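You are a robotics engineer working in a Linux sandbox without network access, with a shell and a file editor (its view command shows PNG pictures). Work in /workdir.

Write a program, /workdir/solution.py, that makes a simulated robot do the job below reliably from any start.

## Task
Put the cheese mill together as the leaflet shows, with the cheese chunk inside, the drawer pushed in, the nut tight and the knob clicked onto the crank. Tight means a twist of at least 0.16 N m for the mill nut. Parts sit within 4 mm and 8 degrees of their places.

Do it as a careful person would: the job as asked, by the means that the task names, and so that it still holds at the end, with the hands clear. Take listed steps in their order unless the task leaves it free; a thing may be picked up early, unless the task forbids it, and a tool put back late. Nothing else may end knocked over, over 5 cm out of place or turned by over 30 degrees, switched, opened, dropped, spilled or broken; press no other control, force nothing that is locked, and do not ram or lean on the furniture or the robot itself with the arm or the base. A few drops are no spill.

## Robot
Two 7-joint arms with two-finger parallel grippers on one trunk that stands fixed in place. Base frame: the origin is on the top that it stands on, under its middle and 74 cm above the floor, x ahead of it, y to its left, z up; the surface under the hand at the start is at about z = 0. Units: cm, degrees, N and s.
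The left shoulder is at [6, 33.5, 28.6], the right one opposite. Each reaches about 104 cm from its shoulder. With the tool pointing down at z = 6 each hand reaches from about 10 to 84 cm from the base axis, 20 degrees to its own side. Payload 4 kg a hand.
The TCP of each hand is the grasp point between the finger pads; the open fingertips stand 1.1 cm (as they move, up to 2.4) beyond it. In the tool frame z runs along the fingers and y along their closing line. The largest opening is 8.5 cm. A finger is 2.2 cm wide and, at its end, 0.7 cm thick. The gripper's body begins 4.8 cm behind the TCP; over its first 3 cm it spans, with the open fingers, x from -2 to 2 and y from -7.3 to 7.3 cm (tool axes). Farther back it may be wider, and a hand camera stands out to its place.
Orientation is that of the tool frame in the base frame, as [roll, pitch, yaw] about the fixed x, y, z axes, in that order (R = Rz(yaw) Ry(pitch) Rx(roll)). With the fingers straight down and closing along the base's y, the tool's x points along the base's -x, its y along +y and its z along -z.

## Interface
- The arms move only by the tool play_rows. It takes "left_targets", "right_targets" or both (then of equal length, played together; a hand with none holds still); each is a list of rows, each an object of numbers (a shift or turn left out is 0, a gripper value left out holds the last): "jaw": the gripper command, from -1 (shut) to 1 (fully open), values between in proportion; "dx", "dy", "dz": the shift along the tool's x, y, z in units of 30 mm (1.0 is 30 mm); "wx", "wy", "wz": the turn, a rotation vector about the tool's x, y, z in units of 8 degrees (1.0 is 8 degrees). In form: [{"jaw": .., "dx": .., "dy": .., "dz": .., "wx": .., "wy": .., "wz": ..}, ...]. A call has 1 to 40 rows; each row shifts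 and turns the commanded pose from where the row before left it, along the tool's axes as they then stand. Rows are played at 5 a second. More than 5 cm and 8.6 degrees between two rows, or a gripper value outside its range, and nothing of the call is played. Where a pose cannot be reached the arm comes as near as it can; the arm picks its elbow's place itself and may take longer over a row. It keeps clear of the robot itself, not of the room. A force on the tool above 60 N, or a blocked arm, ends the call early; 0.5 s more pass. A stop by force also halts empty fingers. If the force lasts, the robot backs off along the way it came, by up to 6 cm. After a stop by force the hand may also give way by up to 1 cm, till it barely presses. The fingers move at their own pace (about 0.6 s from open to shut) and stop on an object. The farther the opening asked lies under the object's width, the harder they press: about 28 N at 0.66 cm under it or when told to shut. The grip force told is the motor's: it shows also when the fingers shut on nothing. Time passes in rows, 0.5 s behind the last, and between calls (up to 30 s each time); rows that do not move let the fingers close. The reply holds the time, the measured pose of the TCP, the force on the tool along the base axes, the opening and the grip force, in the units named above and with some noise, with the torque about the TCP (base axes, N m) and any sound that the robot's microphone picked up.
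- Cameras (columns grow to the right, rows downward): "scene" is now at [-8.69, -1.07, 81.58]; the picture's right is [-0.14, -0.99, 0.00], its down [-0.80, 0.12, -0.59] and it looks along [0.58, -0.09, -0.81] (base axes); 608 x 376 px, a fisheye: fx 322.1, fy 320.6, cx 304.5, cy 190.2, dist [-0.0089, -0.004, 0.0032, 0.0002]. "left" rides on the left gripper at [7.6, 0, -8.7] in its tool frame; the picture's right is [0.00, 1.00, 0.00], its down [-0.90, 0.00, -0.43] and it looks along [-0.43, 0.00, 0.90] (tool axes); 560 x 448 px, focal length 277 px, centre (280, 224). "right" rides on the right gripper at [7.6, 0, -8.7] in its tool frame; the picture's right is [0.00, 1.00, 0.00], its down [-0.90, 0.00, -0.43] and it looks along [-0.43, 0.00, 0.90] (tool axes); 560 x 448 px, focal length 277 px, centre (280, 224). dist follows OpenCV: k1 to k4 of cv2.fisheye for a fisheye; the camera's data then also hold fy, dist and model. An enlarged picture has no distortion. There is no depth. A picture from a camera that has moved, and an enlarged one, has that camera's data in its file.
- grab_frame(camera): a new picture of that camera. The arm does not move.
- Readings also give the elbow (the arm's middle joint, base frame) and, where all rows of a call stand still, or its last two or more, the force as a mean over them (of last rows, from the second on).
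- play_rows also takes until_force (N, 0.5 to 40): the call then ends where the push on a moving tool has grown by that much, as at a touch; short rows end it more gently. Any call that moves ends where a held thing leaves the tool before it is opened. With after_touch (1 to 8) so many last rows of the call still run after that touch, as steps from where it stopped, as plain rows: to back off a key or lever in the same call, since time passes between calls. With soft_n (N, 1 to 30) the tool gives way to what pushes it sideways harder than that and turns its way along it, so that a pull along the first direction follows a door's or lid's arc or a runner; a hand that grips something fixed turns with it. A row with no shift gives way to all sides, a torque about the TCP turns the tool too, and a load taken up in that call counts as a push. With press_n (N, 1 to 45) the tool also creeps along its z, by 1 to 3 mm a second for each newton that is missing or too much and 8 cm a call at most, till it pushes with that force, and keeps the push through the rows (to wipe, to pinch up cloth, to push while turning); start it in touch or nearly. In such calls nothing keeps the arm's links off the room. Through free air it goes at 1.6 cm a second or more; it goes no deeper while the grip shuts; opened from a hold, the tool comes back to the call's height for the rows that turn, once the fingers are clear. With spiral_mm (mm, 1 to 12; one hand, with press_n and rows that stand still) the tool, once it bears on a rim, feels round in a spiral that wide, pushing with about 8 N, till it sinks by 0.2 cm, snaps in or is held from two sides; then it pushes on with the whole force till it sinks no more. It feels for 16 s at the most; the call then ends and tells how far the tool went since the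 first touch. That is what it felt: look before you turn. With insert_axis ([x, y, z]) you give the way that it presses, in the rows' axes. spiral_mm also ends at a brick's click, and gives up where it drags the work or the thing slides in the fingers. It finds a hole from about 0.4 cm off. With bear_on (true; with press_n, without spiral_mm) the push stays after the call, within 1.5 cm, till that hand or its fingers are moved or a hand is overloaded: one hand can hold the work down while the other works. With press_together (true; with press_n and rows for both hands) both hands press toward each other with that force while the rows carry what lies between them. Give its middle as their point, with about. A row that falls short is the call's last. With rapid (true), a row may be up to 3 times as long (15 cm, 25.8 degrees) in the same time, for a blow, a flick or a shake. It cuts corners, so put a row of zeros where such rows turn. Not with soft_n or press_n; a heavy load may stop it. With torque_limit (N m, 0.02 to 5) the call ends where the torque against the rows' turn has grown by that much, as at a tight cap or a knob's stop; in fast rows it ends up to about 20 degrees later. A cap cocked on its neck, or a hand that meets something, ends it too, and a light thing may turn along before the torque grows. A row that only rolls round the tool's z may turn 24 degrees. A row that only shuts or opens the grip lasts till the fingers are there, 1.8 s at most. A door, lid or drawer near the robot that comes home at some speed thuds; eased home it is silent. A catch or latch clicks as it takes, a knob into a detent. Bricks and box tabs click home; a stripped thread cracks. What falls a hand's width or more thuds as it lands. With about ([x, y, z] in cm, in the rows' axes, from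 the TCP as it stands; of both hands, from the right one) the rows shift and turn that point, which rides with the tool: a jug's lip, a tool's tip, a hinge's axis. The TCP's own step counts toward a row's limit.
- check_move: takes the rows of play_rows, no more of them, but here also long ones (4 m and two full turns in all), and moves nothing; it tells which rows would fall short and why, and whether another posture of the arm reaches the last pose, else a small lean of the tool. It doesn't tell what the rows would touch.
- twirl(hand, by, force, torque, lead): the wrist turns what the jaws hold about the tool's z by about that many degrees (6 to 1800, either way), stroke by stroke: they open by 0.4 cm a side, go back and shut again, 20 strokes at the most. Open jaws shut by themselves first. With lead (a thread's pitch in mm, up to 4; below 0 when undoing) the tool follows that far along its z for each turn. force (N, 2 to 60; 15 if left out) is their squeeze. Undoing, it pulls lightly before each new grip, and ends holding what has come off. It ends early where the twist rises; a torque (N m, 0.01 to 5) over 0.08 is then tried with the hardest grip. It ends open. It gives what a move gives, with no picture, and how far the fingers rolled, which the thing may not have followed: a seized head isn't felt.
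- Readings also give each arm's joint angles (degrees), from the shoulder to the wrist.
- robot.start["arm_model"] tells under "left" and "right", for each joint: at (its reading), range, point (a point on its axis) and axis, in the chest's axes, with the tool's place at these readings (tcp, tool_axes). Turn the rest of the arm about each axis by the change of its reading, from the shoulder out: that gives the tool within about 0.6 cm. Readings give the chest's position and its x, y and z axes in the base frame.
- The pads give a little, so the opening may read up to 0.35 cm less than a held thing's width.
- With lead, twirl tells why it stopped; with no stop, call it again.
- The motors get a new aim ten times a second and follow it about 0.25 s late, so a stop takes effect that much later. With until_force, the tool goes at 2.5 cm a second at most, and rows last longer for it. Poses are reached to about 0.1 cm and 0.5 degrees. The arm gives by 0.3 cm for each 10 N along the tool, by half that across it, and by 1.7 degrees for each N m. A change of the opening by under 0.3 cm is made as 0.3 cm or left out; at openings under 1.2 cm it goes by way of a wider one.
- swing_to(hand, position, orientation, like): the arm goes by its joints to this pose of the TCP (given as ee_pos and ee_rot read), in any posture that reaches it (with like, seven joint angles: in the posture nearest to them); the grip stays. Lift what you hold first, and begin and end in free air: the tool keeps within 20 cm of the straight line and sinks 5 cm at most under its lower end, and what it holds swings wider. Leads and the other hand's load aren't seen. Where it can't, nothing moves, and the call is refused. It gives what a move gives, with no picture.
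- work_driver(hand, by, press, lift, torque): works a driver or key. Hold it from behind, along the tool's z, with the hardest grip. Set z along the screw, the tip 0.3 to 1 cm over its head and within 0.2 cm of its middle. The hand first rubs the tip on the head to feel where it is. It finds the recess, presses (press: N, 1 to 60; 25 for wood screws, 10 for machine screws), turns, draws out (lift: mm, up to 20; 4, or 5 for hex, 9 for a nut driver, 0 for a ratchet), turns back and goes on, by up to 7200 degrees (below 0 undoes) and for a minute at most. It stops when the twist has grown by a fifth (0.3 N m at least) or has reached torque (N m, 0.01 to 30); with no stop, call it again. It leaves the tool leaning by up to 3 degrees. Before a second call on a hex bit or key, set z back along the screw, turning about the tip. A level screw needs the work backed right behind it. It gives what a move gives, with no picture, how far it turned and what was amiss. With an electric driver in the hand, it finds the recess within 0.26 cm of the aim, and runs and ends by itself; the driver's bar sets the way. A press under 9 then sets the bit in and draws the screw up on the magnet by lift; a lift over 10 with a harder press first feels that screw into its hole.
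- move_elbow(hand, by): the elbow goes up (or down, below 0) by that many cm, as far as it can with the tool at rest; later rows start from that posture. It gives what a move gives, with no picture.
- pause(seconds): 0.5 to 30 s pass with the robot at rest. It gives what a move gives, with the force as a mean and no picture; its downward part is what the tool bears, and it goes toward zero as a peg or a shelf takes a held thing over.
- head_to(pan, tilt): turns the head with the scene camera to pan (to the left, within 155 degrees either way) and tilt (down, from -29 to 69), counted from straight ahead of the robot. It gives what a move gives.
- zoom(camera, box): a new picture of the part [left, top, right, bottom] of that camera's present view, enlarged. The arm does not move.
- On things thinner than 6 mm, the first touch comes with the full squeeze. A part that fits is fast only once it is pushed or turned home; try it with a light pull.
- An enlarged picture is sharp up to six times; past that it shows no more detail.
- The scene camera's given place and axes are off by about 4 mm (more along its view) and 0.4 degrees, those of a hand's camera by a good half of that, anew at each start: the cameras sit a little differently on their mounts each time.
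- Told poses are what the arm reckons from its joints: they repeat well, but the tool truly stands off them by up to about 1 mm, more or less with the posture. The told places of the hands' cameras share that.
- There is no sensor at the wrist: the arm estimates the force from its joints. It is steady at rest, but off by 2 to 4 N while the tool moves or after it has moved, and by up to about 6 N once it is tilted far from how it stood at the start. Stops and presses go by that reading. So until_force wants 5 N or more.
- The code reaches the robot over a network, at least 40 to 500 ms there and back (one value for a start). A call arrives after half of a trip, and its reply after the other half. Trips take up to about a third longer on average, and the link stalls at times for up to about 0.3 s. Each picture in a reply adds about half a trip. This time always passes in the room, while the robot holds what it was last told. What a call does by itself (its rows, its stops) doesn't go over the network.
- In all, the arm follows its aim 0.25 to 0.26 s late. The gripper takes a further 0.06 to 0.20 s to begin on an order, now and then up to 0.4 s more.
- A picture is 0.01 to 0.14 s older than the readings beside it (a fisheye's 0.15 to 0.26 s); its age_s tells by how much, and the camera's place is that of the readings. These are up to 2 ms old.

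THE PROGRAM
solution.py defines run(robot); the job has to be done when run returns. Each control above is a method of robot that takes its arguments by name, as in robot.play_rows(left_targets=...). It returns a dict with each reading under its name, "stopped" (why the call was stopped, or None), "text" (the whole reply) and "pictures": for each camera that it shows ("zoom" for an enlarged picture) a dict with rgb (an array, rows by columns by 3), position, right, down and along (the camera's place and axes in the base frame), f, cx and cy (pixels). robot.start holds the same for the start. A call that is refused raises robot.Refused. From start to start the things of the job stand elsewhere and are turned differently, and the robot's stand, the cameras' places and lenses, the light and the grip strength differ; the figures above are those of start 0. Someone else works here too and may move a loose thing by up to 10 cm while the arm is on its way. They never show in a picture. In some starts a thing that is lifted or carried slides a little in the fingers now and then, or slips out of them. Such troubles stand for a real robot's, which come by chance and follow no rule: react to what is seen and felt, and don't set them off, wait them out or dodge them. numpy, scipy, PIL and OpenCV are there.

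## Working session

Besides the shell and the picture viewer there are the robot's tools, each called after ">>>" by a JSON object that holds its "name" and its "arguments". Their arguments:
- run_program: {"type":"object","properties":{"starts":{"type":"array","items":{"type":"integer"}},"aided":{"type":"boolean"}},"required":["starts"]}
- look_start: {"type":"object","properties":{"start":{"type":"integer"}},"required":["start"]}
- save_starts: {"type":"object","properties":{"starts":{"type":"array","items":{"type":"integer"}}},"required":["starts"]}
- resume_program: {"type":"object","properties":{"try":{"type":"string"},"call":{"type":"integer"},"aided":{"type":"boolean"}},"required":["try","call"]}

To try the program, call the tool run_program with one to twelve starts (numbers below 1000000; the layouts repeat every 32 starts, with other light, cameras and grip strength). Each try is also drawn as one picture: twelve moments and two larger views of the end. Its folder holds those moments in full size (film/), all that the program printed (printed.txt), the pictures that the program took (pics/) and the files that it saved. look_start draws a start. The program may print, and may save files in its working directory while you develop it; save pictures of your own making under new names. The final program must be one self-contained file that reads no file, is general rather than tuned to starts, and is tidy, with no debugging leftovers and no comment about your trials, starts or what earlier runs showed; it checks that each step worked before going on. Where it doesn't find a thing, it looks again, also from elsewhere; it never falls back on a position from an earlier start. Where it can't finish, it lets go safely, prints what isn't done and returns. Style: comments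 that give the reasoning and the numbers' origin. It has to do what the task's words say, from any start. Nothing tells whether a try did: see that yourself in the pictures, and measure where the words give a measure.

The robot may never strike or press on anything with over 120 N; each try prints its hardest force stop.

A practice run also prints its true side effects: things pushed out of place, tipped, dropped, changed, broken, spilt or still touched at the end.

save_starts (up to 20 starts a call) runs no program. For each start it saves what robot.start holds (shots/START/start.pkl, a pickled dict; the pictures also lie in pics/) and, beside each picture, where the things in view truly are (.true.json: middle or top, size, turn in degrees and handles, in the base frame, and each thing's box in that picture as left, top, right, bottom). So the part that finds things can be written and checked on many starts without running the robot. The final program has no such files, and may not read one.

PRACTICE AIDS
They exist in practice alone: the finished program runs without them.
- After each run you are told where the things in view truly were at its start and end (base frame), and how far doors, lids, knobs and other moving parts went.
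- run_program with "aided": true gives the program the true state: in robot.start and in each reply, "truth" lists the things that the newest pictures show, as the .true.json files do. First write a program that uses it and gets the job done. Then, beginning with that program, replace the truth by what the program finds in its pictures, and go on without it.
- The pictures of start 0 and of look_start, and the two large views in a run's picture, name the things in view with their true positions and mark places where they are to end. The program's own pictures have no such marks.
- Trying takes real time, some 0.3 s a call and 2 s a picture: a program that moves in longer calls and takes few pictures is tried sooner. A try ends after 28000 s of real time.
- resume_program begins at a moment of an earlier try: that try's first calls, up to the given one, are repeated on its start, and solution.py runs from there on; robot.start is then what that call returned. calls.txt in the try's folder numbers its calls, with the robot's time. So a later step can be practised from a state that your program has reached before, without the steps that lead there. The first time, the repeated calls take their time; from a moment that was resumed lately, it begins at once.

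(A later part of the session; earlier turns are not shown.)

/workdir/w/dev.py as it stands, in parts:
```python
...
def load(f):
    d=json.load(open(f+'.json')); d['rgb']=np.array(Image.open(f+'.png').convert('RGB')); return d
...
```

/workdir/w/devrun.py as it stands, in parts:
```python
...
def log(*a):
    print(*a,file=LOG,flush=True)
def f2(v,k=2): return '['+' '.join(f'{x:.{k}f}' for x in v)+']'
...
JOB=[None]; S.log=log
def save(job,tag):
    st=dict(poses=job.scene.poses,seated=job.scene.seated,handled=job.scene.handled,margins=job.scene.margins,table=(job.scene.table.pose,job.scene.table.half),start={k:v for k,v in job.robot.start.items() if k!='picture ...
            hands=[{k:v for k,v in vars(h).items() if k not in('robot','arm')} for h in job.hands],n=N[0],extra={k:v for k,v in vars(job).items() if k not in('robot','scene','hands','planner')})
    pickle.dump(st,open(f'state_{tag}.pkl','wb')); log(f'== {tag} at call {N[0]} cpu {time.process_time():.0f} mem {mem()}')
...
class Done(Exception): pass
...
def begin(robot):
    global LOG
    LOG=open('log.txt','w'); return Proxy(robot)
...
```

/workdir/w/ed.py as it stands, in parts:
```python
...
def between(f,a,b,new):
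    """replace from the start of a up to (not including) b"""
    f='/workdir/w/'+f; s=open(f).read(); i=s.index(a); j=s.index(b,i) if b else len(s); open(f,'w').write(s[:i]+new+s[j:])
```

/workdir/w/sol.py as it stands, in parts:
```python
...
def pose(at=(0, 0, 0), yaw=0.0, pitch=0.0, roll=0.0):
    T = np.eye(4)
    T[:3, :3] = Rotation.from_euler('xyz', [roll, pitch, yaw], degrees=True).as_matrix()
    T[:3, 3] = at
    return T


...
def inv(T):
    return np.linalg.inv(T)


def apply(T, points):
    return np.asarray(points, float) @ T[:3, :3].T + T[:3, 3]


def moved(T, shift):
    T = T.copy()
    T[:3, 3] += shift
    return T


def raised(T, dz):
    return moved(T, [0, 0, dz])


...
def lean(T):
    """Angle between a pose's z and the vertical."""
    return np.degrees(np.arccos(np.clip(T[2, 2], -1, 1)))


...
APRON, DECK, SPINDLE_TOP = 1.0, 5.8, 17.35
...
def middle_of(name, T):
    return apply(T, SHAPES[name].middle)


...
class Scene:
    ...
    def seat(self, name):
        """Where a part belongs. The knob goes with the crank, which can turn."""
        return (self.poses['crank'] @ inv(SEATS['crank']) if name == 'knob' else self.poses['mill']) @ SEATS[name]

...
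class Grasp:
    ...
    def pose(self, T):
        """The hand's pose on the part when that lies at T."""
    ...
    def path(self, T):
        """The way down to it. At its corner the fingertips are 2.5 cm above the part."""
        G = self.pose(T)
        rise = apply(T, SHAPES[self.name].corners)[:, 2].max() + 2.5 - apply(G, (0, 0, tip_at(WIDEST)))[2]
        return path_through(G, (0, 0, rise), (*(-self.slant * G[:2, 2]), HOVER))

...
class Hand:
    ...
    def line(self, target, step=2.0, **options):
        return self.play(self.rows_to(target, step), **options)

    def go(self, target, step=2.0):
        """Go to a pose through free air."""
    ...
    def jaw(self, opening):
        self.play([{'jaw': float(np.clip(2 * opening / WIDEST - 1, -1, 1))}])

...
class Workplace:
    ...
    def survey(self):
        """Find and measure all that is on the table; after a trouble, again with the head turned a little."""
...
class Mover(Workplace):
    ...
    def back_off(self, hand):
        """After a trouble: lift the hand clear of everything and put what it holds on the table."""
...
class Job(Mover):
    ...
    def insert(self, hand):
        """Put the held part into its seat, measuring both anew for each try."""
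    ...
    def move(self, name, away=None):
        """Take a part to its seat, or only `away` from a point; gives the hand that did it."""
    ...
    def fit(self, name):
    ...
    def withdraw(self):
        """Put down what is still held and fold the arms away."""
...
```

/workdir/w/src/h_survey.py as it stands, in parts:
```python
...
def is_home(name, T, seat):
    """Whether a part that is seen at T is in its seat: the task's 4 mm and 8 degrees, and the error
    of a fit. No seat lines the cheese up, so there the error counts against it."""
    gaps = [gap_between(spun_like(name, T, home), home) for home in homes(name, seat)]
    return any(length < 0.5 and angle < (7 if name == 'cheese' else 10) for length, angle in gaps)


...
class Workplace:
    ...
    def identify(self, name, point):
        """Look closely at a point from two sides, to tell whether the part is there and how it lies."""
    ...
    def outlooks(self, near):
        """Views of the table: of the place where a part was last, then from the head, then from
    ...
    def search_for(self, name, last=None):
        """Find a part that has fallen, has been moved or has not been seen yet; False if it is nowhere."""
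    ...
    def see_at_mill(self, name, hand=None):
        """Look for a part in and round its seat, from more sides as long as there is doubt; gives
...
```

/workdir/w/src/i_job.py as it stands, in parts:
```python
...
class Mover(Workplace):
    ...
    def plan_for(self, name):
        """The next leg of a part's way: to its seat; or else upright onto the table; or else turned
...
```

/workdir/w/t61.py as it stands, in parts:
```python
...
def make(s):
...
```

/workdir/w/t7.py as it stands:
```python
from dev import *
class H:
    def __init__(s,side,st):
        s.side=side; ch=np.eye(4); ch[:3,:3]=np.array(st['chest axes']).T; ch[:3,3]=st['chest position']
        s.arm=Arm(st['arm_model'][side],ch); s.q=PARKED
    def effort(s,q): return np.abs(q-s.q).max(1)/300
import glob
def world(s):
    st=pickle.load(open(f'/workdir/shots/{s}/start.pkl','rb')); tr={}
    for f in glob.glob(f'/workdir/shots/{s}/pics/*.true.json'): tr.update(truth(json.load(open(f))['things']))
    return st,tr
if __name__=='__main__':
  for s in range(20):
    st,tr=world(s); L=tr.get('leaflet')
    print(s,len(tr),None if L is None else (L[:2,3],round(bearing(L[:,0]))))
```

```bash
cd /workdir/w && cat t61.py | head -30; cat t45.py | head -40; ls /tmp/scene*.pkl | tr '\n' ' '
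```

```text
from t7 import *
class Fake:
    def __init__(s,st): s.start=st
def make(s):
    st,_=world(s); P,table,tr=pickle.load(open(f'/tmp/scene{s}.pkl','rb'))
    W=Job(Fake(st)); sc=W.scene; sc.poses.update(P); sc.table=table; sc.shapes['wall']=table.wall_behind(P['leaflet'])[0]
    for n in ORDER:
        if n in tr and n in ('cheese','knob'): sc.poses[n]=tr[n]
    for h in W.hands: h.q=PARKED
    sc.margins['leaflet']=1
    if 'leaflet' in tr: sc.poses['leaflet']=tr['leaflet']
    return W
if __name__=='__main__':
    W=make(21); scene=W.scene; print(scene.poses['mill'][:3,3])
    scene.poses['drawer']=scene.seat('drawer')@pose((DRAWER_PUSH,0,0)); scene.seated.add('drawer')
    home, inward = apply(scene.seat('drawer'), (5.97, 0, 1.72)), -scene.poses['mill'][:3, 0]
    back = -inward * (DRAWER_PUSH + 2)
    for heading, tilt in itertools.product(bearing(inward) + np.arange(0, 360, 90), (0, 20, 35, -20)):
        T = tool(home, heading, tilt) @ pose((0, 0, 0.8 - tip_at(0)))
        if abs(T[:3, 2] @ inward) > 0.01 or tilt == 0:
            half = 1.1 * abs(T[:3, 0] @ inward) + 0.7 * abs(T[:3, 1] @ inward) + 0.8 * max(T[:3, 2] @ inward, 0)
            p=path_through(moved(T, -half * inward), back, back + [0, 0, HOVER])
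            b=placed(hand_balls(0),p)
            out={n:round(float((scene.shapes[n].distance(U,b[...,:3].reshape(-1,3))-b[...,3].ravel()).min()),1) for n,U in scene.poses.items() if n!='drawer'}
            st=W.planner.stations(p[None],0,W.hands,skip=['drawer'])
            print(round(heading),tilt,{n:v for n,v in out.items() if v<1},[len(v[0]) for v in st.values()])
from t12 import *
rng=np.random.default_rng(int(sys.argv[1])); out=[]
for k in range(int(sys.argv[2])):
    s=rng.integers(20); n=ORDER[rng.integers(9)]; W,sc=setup(s,n)
    a,b=sc.poses[n][:3,3]*[1,1,0],sc.poses['mill'][:3,3]
    R=RESTS[n][0] if rng.random()<.4 else RESTS[n][rng.integers(1,len(RESTS[n]))]
    spot=a+(b-a)*rng.uniform(0,.7); way=pose(yaw=rng.uniform(0,360))[:3,0]; yaw=rng.uniform(0,360)
    far=abs(rng.normal())*(25 if n=='barrel' and lean(R)>20 else 8)
    def gap(p):
        P=apply(pose(p,yaw)@R,SHAPES[n].points)
        return min(sh.distance(T,P).min() for sh,T in sc.things(but=[n,'head']))
    if gap(spot)<0: continue
    for d in np.arange(0,far,.3):
        if gap(spot+.3*way)<0.05: break
        spot=spot+.3*way
    if sc.table.margin(spot)<3: continue
    sc.poses[n]=pose(spot,yaw)@R; T=sc.poses[n]
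    def ok(): return bool(W.plan_to_seat(n,T) or W.plan_aside(n))
    res='ok'
    if not ok():
        keep=dict(sc.poses); res='NONE'
        for o in sc.loose():
            if o!=n: del sc.poses[o]
        if ok(): res='neighbour'
        else:
            sc.margins={k:.6*v for k,v in sc.margins.items()}
            if ok(): res='cut'
        sc.poses.update(keep)
        P=apply(T,SHAPES[n].points); near=sorted((round(sc.shapes[o].distance(U,P).min(),1),o) for o,U in sc.poses.items() if o!=n)[:2]
        print(s,n,round(lean(T)),spot[:2].round(),res,near,flush=True)
        out.append((s,n,T,res))
    else: out.append((s,n,T,res))
pickle.dump(out,open(f'/tmp/mc{sys.argv[1]}.pkl','wb'))
import collections; print(collections.Counter(o[3] for o in out))
/tmp/scene0.pkl /tmp/scene1.pkl /tmp/scene10.pkl /tmp/scene11.pkl /tmp/scene12.pkl /tmp/scene13.pkl /tmp/scene14.pkl /tmp/scene15.pkl /tmp/scene16.pkl /tmp/scene17.pkl /tmp/scene18.pkl /tmp/scene19.pkl /tmp/scene2.pkl /tmp/scene20.pkl /tmp/scene21.pkl /tmp/scene22.pkl /tmp/scene23.pkl /tmp/scene24.pkl /tmp/scene25.pkl /tmp/scene3.pkl /tmp/scene4.pkl /tmp/scene5.pkl /tmp/scene6.pkl /tmp/scene7.pkl /tmp/scene8.pkl /tmp/scene9.pkl 
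```

```bash
cd /workdir/w && python3 - <<'E'
from ed import *
between('src/h_survey.py',"        # What slips over the mill may hang on the spindle.","        for views in self.outlooks(near):",'''        # What slips over the mill may hang on the spindle; the cheese may also lie toppled beside it.
        if name in scene.handled and np.linalg.norm((near - scene.seat(name)[:3, 3])[:2]) < 6:
            T = self.see_at_mill(name)
            if T is not None:
                scene.poses[name] = T
            if T is not None or name == 'cheese' and self.identify(name, apply(scene.poses['mill'], (0, 0, DECK + 1))):
                return True
''')
between('src/i_job.py',"        if T is None and self.search_for(name):","        home = is_home(",'''        if T is None and self.search_for(name):
            T = scene.poses[name]
        elif T is None and name == 'cheese':
            scene.seated.discard(name)      # nothing holds it in its seat, so touch proves nothing
            return False
        elif T is None:
            print(f'The {name} was felt to go home and is seen nowhere else; going on.')
            T = scene.seat(name)
''')
E
sh build.sh; cat > t74.py <<'E'
from t61 import *
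M0,T0=pickle.load(open('/tmp/toppled.pkl','rb')); rel=inv(M0)@T0
for s in map(int,sys.argv[1:]):
    W=make(s); sc=W.scene
    for n in ('drawer','disc'): sc.poses[n]=sc.seat(n); sc.seated.add(n)
    o=[]
    for yaw in (0,90,180,270):
        sc.poses['cheese']=sc.poses['mill']@pose(yaw=yaw)@rel; t=time.time(); p=W.plan_for('cheese')
        o.append('NONE' if p is None else f'{p.hand.side[0]} w{p.grasp.grip.width} tilt{p.grasp.tilt} ->{lean(p.stands[0]):.0f} {time.time()-t:.0f}s')
    print(s,' | '.join(o),flush=True)
E
python3 t74.py 0 3 8 16 21 2>&1 | tail
```

```text
0 l w4.1 tilt35 ->0 2s | r w4.1 tilt-35 ->0 2s | l w4.1 tilt20 ->0 2s | r w4.1 tilt-35 ->0 2s
3 l w4.1 tilt20 ->0 2s | r w4.1 tilt35 ->0 2s | l w4.1 tilt35 ->0 2s | l w4.1 tilt35 ->0 2s
8 l w4.1 tilt35 ->0 2s | r w4.1 tilt-20 ->0 3s | NONE | l w4.1 tilt35 ->0 2s
16 r w4.1 tilt20 ->0 5s | r w4.1 tilt35 ->0 5s | NONE | l w4.1 tilt35 ->0 5s
21 l w4.1 tilt35 ->0 2s | l w4.1 tilt35 ->0 2s | r w4.1 tilt-35 ->0 2s | l w4.1 tilt20 ->0 2s
```

```bash
cd /workdir && cat >> w/devrun.py <<'E'
def topple(robot,rounds=5,seed=0):
    """dev only: let the cheese go above its seat, askew, to practise the recovery; then fit it"""
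    robot=begin(robot); rng=np.random.default_rng(seed+int(abs(robot.start["left_ee_pos"][0])*100)); lower=S.Job.lower_in
    def drop(self,hand,E,seat):
        out=seat[:3,0]; h=rng.choice([1.8,2.5,4,7,12]); C=S.raised(seat,h)
        U=S.moved(C@S.pose((0,0,1.7),rng.uniform(-10,10),rng.uniform(-5,22))@S.pose((0,0,-1.7)),out*rng.uniform(.1,.9))
        hand.go(S.raised(U@S.inv(hand.in_hand),13-h)); hand.line(U@S.inv(hand.in_hand),.6,until_force=8); log('@@ drop from',h)
        hand.holds=None; hand.jaw(hand.grip.opening); raise Done(hand)
    try:
        job=S.Job(robot); job.survey(); JOB[0]=job; job.fit('disc'); S.Job.lower_in=drop; name='cheese'
        for r in range(rounds):
            try: job.move(name)
            except Done as d:
                hand=d.args[0]; last=hand.pose@hand.in_hand; job.back_off(hand); job.search_for(name,last); save(job,f'{r}topple'); M=S.inv(job.scene.poses['mill'])
                if name in job.scene.poses: T=M@job.scene.poses[name]; log(f'@@ lies up {f2(T[2,:3])} at {f2(S.middle_of(name,T),1)}',f'true {f2(S.middle_of(name,M@TRUTH[name]),1)}')
                else: log('@@ not found')
        S.Job.lower_in=lower; job.fit(name); log('@@ fitted',f2(S.middle_of(name,M@TRUTH[name]),2))
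    except Exception as e: log(traceback.format_exc()); log('@@ FAILED',repr(e)[:100])
    job.withdraw()
E
cat > solution.py <<'E'
import sys; sys.path.insert(0,'/workdir/w'); import devrun
def run(robot): devrun.topple(robot,5)
E
free -m | head -2
```

```text
               total        used        free      shared  buff/cache   available
Mem:            3984         372        3193          13         678        3612
```

>>> {"name": "run_program", "arguments": {"starts": [27,0,3,8,21,13], "aided": true}}

```text
start 27: the program ran to its end; ended at 814 s after 418 calls; force stops 0; side effects: none; picture: runs/055_start27/film.png
truly, at the start (base frame, cm): mill drawer middle [35.9, 19.2, 1.7], turned -149.0 degrees; grating disc middle [22.7, 19.9, 0.8], turned -22.0 degrees; cheese chunk middle [35.4, 31.8, 1.7], turned 86.0 degrees; mill barrel middle [38.3, 4.8, 3.5], turned -78.0 degrees; press plate middle [39.8, -21.1, 3.3], turned 29.0 degrees; mill lid middle [29.8, -50.7, 1.3], turned 103.0 degrees; mill crank middle [16.2, -14.9, 0.9], turned -53.0 degrees; crank knob middle [42.0, -33.5, 1.3], turned 163.0 degrees; mill nut middle [18.2, -32.0, 0.7], turned 131.0 degrees; leaflet middle [59.2, -9.1, 13.3], turned -94.0 degrees
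truly, at the end (base frame, cm): mill drawer middle [35.9, 19.2, 1.7], turned -149.0 degrees; grating disc middle [33.0, -9.9, 6.6], turned -49.0 degrees; cheese chunk middle [32.0, -11.9, 8.1], turned -130.0 degrees; mill barrel middle [38.3, 4.8, 3.5], turned -78.0 degrees; press plate middle [20.0, 7.7, 3.3], turned 90.0 degrees; mill lid middle [29.8, -50.7, 1.3], turned 103.0 degrees; mill crank middle [16.2, -14.9, 0.9], turned -53.0 degrees; crank knob middle [42.0, -33.5, 1.3], turned 163.0 degrees; mill nut middle [18.2, -32.0, 0.7], turned 131.0 degrees

start 0: the program ran to its end; ended at 579 s after 329 calls; force stops 0; side effects: none; picture: runs/055_start0/film.png
truly, at the start (base frame, cm): mill drawer middle [22.8, 34.5, 1.7], turned 159.0 degrees; grating disc middle [15.8, 8.4, 0.8], turned -26.0 degrees; cheese chunk middle [45.3, 22.1, 1.7], turned -104.0 degrees; mill barrel middle [32.5, 17.4, 3.5], turned -119.0 degrees; press plate middle [31.2, -24.2, 3.3], turned -63.0 degrees; mill lid middle [20.1, -21.1, 1.3], turned 32.0 degrees; mill crank middle [6.8, -15.0, 0.9], turned -84.0 degrees; crank knob middle [36.5, -15.2, 1.3], turned -46.0 degrees; mill nut middle [34.0, -33.6, 0.7], turned 7.0 degrees; leaflet middle [56.8, -5.8, 13.3], turned -98.0 degrees
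truly, at the end (base frame, cm): mill drawer middle [22.8, 34.5, 1.7], turned 159.0 degrees; grating disc middle [33.0, 0.0, 6.6], turned -78.0 degrees; cheese chunk middle [33.0, -2.0, 7.7], turned -90.0 degrees; mill barrel middle [32.5, 17.4, 3.5], turned -119.0 degrees; press plate middle [31.2, -24.2, 3.3], turned -63.0 degrees; mill lid middle [20.1, -21.1, 1.3], turned 32.0 degrees; mill crank middle [6.8, -15.0, 0.9], turned -84.0 degrees; crank knob middle [36.5, -15.2, 1.3], turned -46.0 degrees; mill nut middle [34.0, -33.6, 0.7], turned 7.0 degrees

start 3: the program ran to its end; ended at 695 s after 334 calls; force stops 0; side effects: none; picture: runs/055_start3/film.png
truly, at the start (base frame, cm): mill drawer middle [28.7, 7.3, 1.7], turned 32.0 degrees; grating disc middle [10.7, 14.7, 0.8], turned 32.0 degrees; cheese chunk middle [24.8, 31.0, 1.7], turned 33.0 degrees; mill barrel middle [50.2, 20.8, 3.5], turned -73.0 degrees; press plate middle [34.4, -23.3, 3.3], turned 113.0 degrees; mill lid middle [31.4, -34.9, 1.3], turned 34.0 degrees; mill crank middle [15.5, -6.0, 0.9], turned 128.0 degrees; crank knob middle [18.0, -27.9, 1.3], turned 170.0 degrees; mill nut middle [21.7, -34.6, 0.7], turned 134.0 degrees; leaflet middle [52.1, -10.2, 13.3], turned -86.0 degrees
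truly, at the end (base frame, cm): mill drawer middle [28.7, 7.3, 1.7], turned 32.0 degrees; grating disc middle [33.1, -10.0, 6.6], turned -14.0 degrees; cheese chunk middle [32.9, -11.9, 7.7], turned -90.0 degrees; mill barrel middle [50.2, 20.8, 3.5], turned -73.0 degrees; press plate middle [7.2, -18.3, 3.3], turned 75.0 degrees; mill lid middle [31.4, -34.9, 1.3], turned 34.0 degrees; mill crank middle [15.5, -6.0, 0.9], turned 128.0 degrees; crank knob middle [18.0, -27.9, 1.3], turned 170.0 degrees; mill nut middle [21.7, -34.6, 0.7], turned 134.0 degrees

start 8: the program ran to its end; ended at 440 s after 253 calls; force stops 0; side effects: none; picture: runs/055_start8/film.png
truly, at the start (base frame, cm): mill drawer middle [54.7, 19.3, 1.7], turned -160.0 degrees; grating disc middle [64.7, 16.7, 0.8], turned 88.0 degrees; cheese chunk middle [65.0, -14.6, 1.7], turned 166.0 degrees; mill barrel middle [76.5, -7.9, 3.5], turned -11.0 degrees; press plate middle [26.0, -14.9, 3.3], turned -147.0 degrees; mill lid middle [38.3, 14.2, 1.3], turned -33.0 degrees; mill crank middle [44.0, -5.7, 0.9], turned -173.0 degrees; crank knob middle [36.1, -13.0, 1.3], turned 5.0 degrees; mill nut middle [46.3, -14.5, 0.7], turned 137.0 degrees; leaflet middle [60.7, -30.7, 13.3], turned 177.0 degrees
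truly, at the end (base frame, cm): mill drawer middle [54.7, 19.3, 1.7], turned -160.0 degrees; grating disc middle [60.1, -3.0, 6.6], turned 67.0 degrees; cheese chunk middle [58.0, -3.0, 7.7], turned -180.0 degrees; mill barrel middle [76.5, -7.9, 3.5], turned -11.0 degrees; press plate middle [26.0, -14.9, 3.3], turned -147.0 degrees; mill lid middle [38.3, 14.2, 1.3], turned -33.0 degrees; mill crank middle [44.0, -5.7, 0.9], turned -173.0 degrees; crank knob middle [36.1, -13.0, 1.3], turned 5.0 degrees; mill nut middle [46.3, -14.5, 0.7], turned 137.0 degrees

start 21: the program ran to its end; ended at 651 s after 305 calls; force stops 0; side effects: none; picture: runs/055_start21/film.png
truly, at the start (base frame, cm): mill drawer middle [28.3, 36.6, 1.7], turned 143.0 degrees; grating disc middle [-3.4, 23.8, 0.8], turned -157.0 degrees; cheese chunk middle [34.3, -4.3, 1.7], turned -129.0 degrees; mill barrel middle [21.7, 20.6, 3.5], turned 145.0 degrees; press plate middle [27.5, -15.3, 3.3], turned 63.0 degrees; mill lid middle [32.0, -25.6, 1.3], turned 78.0 degrees; mill crank middle [4.6, -22.0, 0.9], turned -34.0 degrees; crank knob middle [14.5, -16.6, 1.3], turned -94.0 degrees; mill nut middle [9.8, 18.4, 0.7], turned -32.0 degrees; leaflet middle [50.7, 2.3, 13.3], turned -93.0 degrees
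truly, at the end (base frame, cm): mill drawer middle [28.3, 36.6, 1.7], turned 143.0 degrees; grating disc middle [23.0, 0.0, 6.6], turned -156.0 degrees; cheese chunk middle [23.0, -1.9, 7.7], turned -90.0 degrees; mill barrel middle [21.7, 20.6, 3.5], turned 145.0 degrees; press plate middle [27.5, -15.3, 3.3], turned 63.0 degrees; mill lid middle [32.0, -25.6, 1.3], turned 78.0 degrees; mill crank middle [4.6, -22.0, 0.9], turned -34.0 degrees; crank knob middle [14.5, -16.6, 1.3], turned -94.0 degrees; mill nut middle [9.8, 18.4, 0.7], turned -32.0 degrees

start 13: the program ran to its end; ended at 438 s after 261 calls; force stops 0; side effects: none; picture: runs/055_start13/film.png
truly, at the start (base frame, cm): mill drawer middle [35.3, 21.2, 1.7], turned -50.0 degrees; grating disc middle [24.1, 3.5, 0.8], turned -134.0 degrees; cheese chunk middle [8.9, 15.0, 1.7], turned 62.0 degrees; mill barrel middle [38.0, 9.5, 3.5], turned -86.0 degrees; press plate middle [24.9, -22.4, 3.3], turned -18.0 degrees; mill lid middle [33.2, -33.5, 1.3], turned -9.0 degrees; mill crank middle [14.0, -19.1, 0.9], turned -177.0 degrees; mill nut middle [49.1, -46.6, 0.7], turned 53.0 degrees; leaflet middle [59.0, -10.3, 13.3], turned -90.0 degrees
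truly, at the end (base frame, cm): mill drawer middle [35.3, 21.2, 1.7], turned -50.0 degrees; grating disc middle [33.1, -10.0, 6.6], turned -143.0 degrees; cheese chunk middle [33.0, -11.9, 7.7], turned -89.0 degrees; mill barrel middle [38.0, 9.5, 3.5], turned -86.0 degrees; press plate middle [24.9, -22.4, 3.3], turned -18.0 degrees; mill lid middle [33.2, -33.5, 1.3], turned -9.0 degrees; mill crank middle [14.0, -19.1, 0.9], turned -177.0 degrees; mill nut middle [49.1, -46.6, 0.7], turned 53.0 degrees
```

```bash
cd /workdir; for s in 27 0 3 8 21 13; do echo "== $s"; grep -E '^@@|!!|ident|> (take|make_room|drag)|< False' runs/055_start$s/log.txt | cut -c1-170 | awk '/^@@ drop/{f=1} f' | head -60; done
```

```text
== 27
@@ drop from 1.8
@@ lies up [0.00 -0.01 1.00] at [-0.3 1.7 7.6] true [-0.3 1.6 7.7]
> take cheese right w4.1 tilt 10 slant 0 seat True
@@ drop from 2.5
@@ lies up [0.00 -0.02 1.00] at [0.0 2.5 7.7] true [0.0 2.5 7.7]
> take cheese right w4.1 tilt 45 slant 0 seat True
@@ drop from 4.0
@@ lies up [-0.00 0.00 1.00] at [-1.2 2.6 7.5] true [-1.1 2.5 7.7]
> take cheese right w4.1 tilt 10 slant 0 seat True
@@ drop from 4.0
> identify cheese 
   ident1 cheese sup 0.83 lean 46 low 5.96 [32.05 -11.94 8.07] true [32.00 -11.90 8.10]
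@@ lies up [0.55 0.46 0.70] at [1.0 2.0 8.1] true [1.0 1.9 8.1]
> make_room cheese 
> take plate right w1.5 tilt 0 slant 0 seat False
> make_room cheese 
> identify cheese 
   ident2 cheese sup 0.88 lean 45 low 5.93 [31.95 -11.93 8.04] true [32.00 -11.90 8.10]
> make_room cheese 
> identify cheese 
   ident3 cheese sup 0.86 lean 45 low 5.92 [31.97 -11.91 8.04] true [32.00 -11.90 8.10]
> make_room cheese 
> identify cheese 
   ident4 cheese sup 0.89 lean 45 low 5.91 [31.96 -11.93 8.02] true [32.00 -11.90 8.10]
> make_room cheese 
> identify cheese 
   ident5 cheese sup 0.86 lean 45 low 5.87 [31.97 -11.92 7.98] true [32.00 -11.90 8.10]
> make_room cheese 
> identify cheese 
   ident6 cheese sup 0.88 lean 45 low 5.96 [31.94 -11.90 8.07] true [32.00 -11.90 8.10]
> make_room cheese 
> identify cheese 
   ident7 cheese sup 0.85 lean 45 low 5.89 [31.98 -11.92 8.00] true [32.00 -11.90 8.10]
> make_room cheese 
> identify cheese 
   ident8 cheese sup 0.90 lean 45 low 5.93 [31.98 -11.94 8.04] true [32.00 -11.90 8.10]
> make_room cheese 
> identify cheese 
   ident9 cheese sup 0.86 lean 45 low 5.93 [31.99 -11.90 8.04] true [32.00 -11.90 8.10]
> make_room cheese 
> identify cheese 
   ident10 cheese sup 0.87 lean 46 low 5.85 [31.98 -11.96 7.96] true [32.00 -11.90 8.10]
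> make_room cheese 
> identify cheese 
   ident11 cheese sup 0.83 lean 45 low 5.87 [31.97 -11.92 7.98] true [32.00 -11.90 8.10]
> make_room cheese 
> identify cheese 
   ident12 cheese sup 0.87 lean 46 low 5.87 [31.98 -11.97 7.99] true [32.00 -11.90 8.10]
> make_room cheese 
> identify cheese 
   ident13 cheese sup 0.87 lean 45 low 5.90 [31.99 -11.91 8.02] true [32.00 -11.90 8.10]
> make_room cheese 
> identify cheese 
   ident14 cheese sup 0.89 lean 45 low 5.94 [31.98 -11.96 8.06] true [32.00 -11.90 8.10]
> make_room cheese 
> identify cheese 
   ident15 cheese sup 0.84 lean 45 low 5.90 [31.98 -11.91 8.01] true [32.00 -11.90 8.10]
> make_room cheese 
> identify cheese 
   ident16 cheese sup 0.89 lean 45 low 5.87 [31.98 -11.99 7.98] true [32.00 -11.90 8.10]
== 0
@@ drop from 7.0
> identify cheese 
   ident2 cheese None true [32.90 -10.00 0.90]
< False
> identify cheese 
   ident3 cheese sup 0.93 lean 90 low -0.03 [32.84 -10.07 0.91] true [32.90 -10.00 0.90]
@@ lies up [1.00 0.02 0.00] at [0.2 10.1 0.9] true [0.1 10.0 0.9]
> take cheese right w4.1 tilt 0 slant 0 seat False
> identify cheese 
   ident4 cheese sup 0.95 lean 90 low -0.00 [11.04 15.93 0.94] true [11.10 16.00 0.90]
> take cheese left w4.1 tilt -45 slant 0 seat False
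> take cheese right w4.1 tilt 10 slant 0 seat True
@@ drop from 12.0
@@ lies up [0.02 -0.01 1.00] at [0.3 2.0 7.7] true [0.3 2.0 7.7]
> take cheese right w4.1 tilt 10 slant 0 seat True
@@ drop from 12.0
@@ lies up [0.01 -0.00 1.00] at [0.3 2.4 7.7] true [0.3 2.4 7.7]
> take cheese right w4.1 tilt 10 slant 0 seat True
@@ drop from 7.0
@@ lies up [0.02 -0.01 1.00] at [-0.1 1.9 7.6] true [-0.1 1.8 7.7]
> take cheese right w4.1 tilt 10 slant 0 seat True
@@ drop from 1.8
@@ lies up [0.01 -0.00 1.00] at [0.0 2.3 7.6] true [-0.0 2.2 7.7]
> take cheese right w4.1 tilt 10 slant 0 seat True
@@ fitted [-0.01 1.99 7.70]
== 3
@@ drop from 12.0
> identify cheese 
   ident1 cheese None true [31.50 -21.30 1.20]
< False
> identify cheese 
   ident2 cheese sup 0.89 lean 79 low -0.11 [31.68 -21.38 1.11] true [31.50 -21.30 1.20]
@@ lies up [-0.97 0.13 0.19] at [1.3 11.4 1.1] true [1.4 11.3 1.2]
> make_room cheese 
> take plate left w1.5 tilt 20 slant 0 seat False
> take cheese right w4.1 tilt 45 slant 0 seat False
> take cheese right w4.1 tilt 10 slant 0 seat True
< False
> take cheese right w4.1 tilt 10 slant 0 seat True
< False
> identify cheese 
   ident3 cheese sup 0.94 lean 1 low -0.05 [38.69 -39.03 1.67] true [38.70 -39.00 1.70]
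> take cheese right w4.1 tilt 10 slant 0 seat True
@@ drop from 7.0
@@ lies up [0.01 -0.00 1.00] at [0.1 2.1 7.6] true [0.1 2.0 7.7]
> take cheese right w4.1 tilt 45 slant 0 seat True
@@ drop from 7.0
> identify cheese 
   ident4 cheese None true [33.30 -21.40 1.70]
< False
> identify cheese 
   ident5 cheese sup 0.94 lean 0 low -0.08 [33.32 -21.45 1.63] true [33.30 -21.40 1.70]
@@ lies up [0.01 -0.00 1.00] at [-0.4 11.4 1.6] true [-0.4 11.4 1.7]
> take cheese left w4.1 tilt 10 slant 0 seat True
@@ drop from 4.0
@@ lies up [-0.00 0.00 1.00] at [-0.1 2.2 7.6] true [0.1 2.1 7.7]
> take cheese left w4.1 tilt 10 slant 0 seat True
@@ drop from 1.8
@@ lies up [0.00 -0.00 1.00] at [0.1 2.6 7.7] true [0.3 2.5 7.7]
> take cheese left w4.1 tilt 10 slant 0 seat True
@@ fitted [0.07 1.88 7.70]
== 8
@@ drop from 2.5
@@ lies up [-0.01 -0.00 1.00] at [0.2 1.7 7.6] true [0.2 1.7 7.7]
> take cheese left w4.1 tilt 20 slant 0 seat True
@@ drop from 4.0
@@ lies up [0.02 0.01 1.00] at [0.1 1.7 7.6] true [0.1 1.7 7.7]
> take cheese left w4.1 tilt 20 slant 0 seat True
@@ drop from 7.0
@@ lies up [0.01 0.01 1.00] at [0.1 2.2 7.6] true [0.2 2.2 7.7]
> take cheese left w4.1 tilt 20 slant 0 seat True
@@ drop from 2.5
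@@ lies up [0.03 0.01 1.00] at [0.0 2.4 7.5] true [0.1 2.3 7.7]
> take cheese left w4.1 tilt 20 slant 0 seat True
@@ drop from 7.0
@@ lies up [0.02 0.00 1.00] at [0.5 1.7 7.6] true [0.5 1.6 7.7]
> take cheese left w4.1 tilt 20 slant 0 seat True
@@ fitted [0.11 1.95 7.69]
== 21
@@ drop from 4.0
@@ lies up [0.01 -0.00 1.00] at [0.1 1.8 7.6] true [0.1 1.8 7.7]
> take cheese left w4.1 tilt 20 slant 0 seat True
@@ drop from 4.0
@@ lies up [-0.00 -0.00 1.00] at [-0.0 2.5 7.6] true [-0.0 2.5 7.7]
> take cheese left w4.1 tilt 20 slant 0 seat True
@@ drop from 4.0
@@ lies up [0.01 -0.01 1.00] at [-0.2 2.5 7.7] true [-0.1 2.5 7.7]
> take cheese left w4.1 tilt 20 slant 0 seat True
@@ drop from 12.0
> identify cheese 
   ident2 cheese sup 0.81 lean 38 low 6.01 [22.65 -2.19 7.92] true [22.70 -2.10 7.90]
@@ lies up [0.61 0.00 0.79] at [0.4 2.2 7.9] true [0.4 2.1 7.9]
> take cheese right w4.1 tilt -35 slant 0 seat False
> take cheese right w4.1 tilt 10 slant 0 seat True
@@ drop from 4.0
@@ lies up [0.02 -0.00 1.00] at [0.3 2.0 7.6] true [0.4 1.9 7.7]
> take cheese left w4.1 tilt 20 slant 0 seat True
@@ fitted [0.05 1.93 7.70]
== 13
@@ drop from 12.0
@@ lies up [-0.01 0.00 1.00] at [1.4 2.1 7.6] true [1.4 2.1 7.7]
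> take cheese left w4.1 tilt 10 slant 0 seat True
@@ drop from 7.0
@@ lies up [0.00 -0.01 1.00] at [-0.1 2.0 7.5] true [-0.0 1.9 7.7]
> take cheese left w4.1 tilt 10 slant 0 seat True
@@ drop from 12.0
@@ lies up [-0.00 -0.00 1.00] at [-0.1 2.2 7.5] true [-0.0 2.1 7.7]
> take cheese left w4.1 tilt 10 slant 0 seat True
@@ drop from 1.8
@@ lies up [0.00 0.00 1.00] at [-0.1 2.0 7.6] true [-0.0 1.9 7.7]
> take cheese left w4.1 tilt 10 slant 0 seat True
@@ drop from 12.0
@@ lies up [0.00 0.00 1.00] at [-0.0 1.9 7.6] true [0.1 1.8 7.7]
> take cheese left w4.1 tilt 10 slant 0 seat True
@@ fitted [-0.02 1.95 7.69]
```

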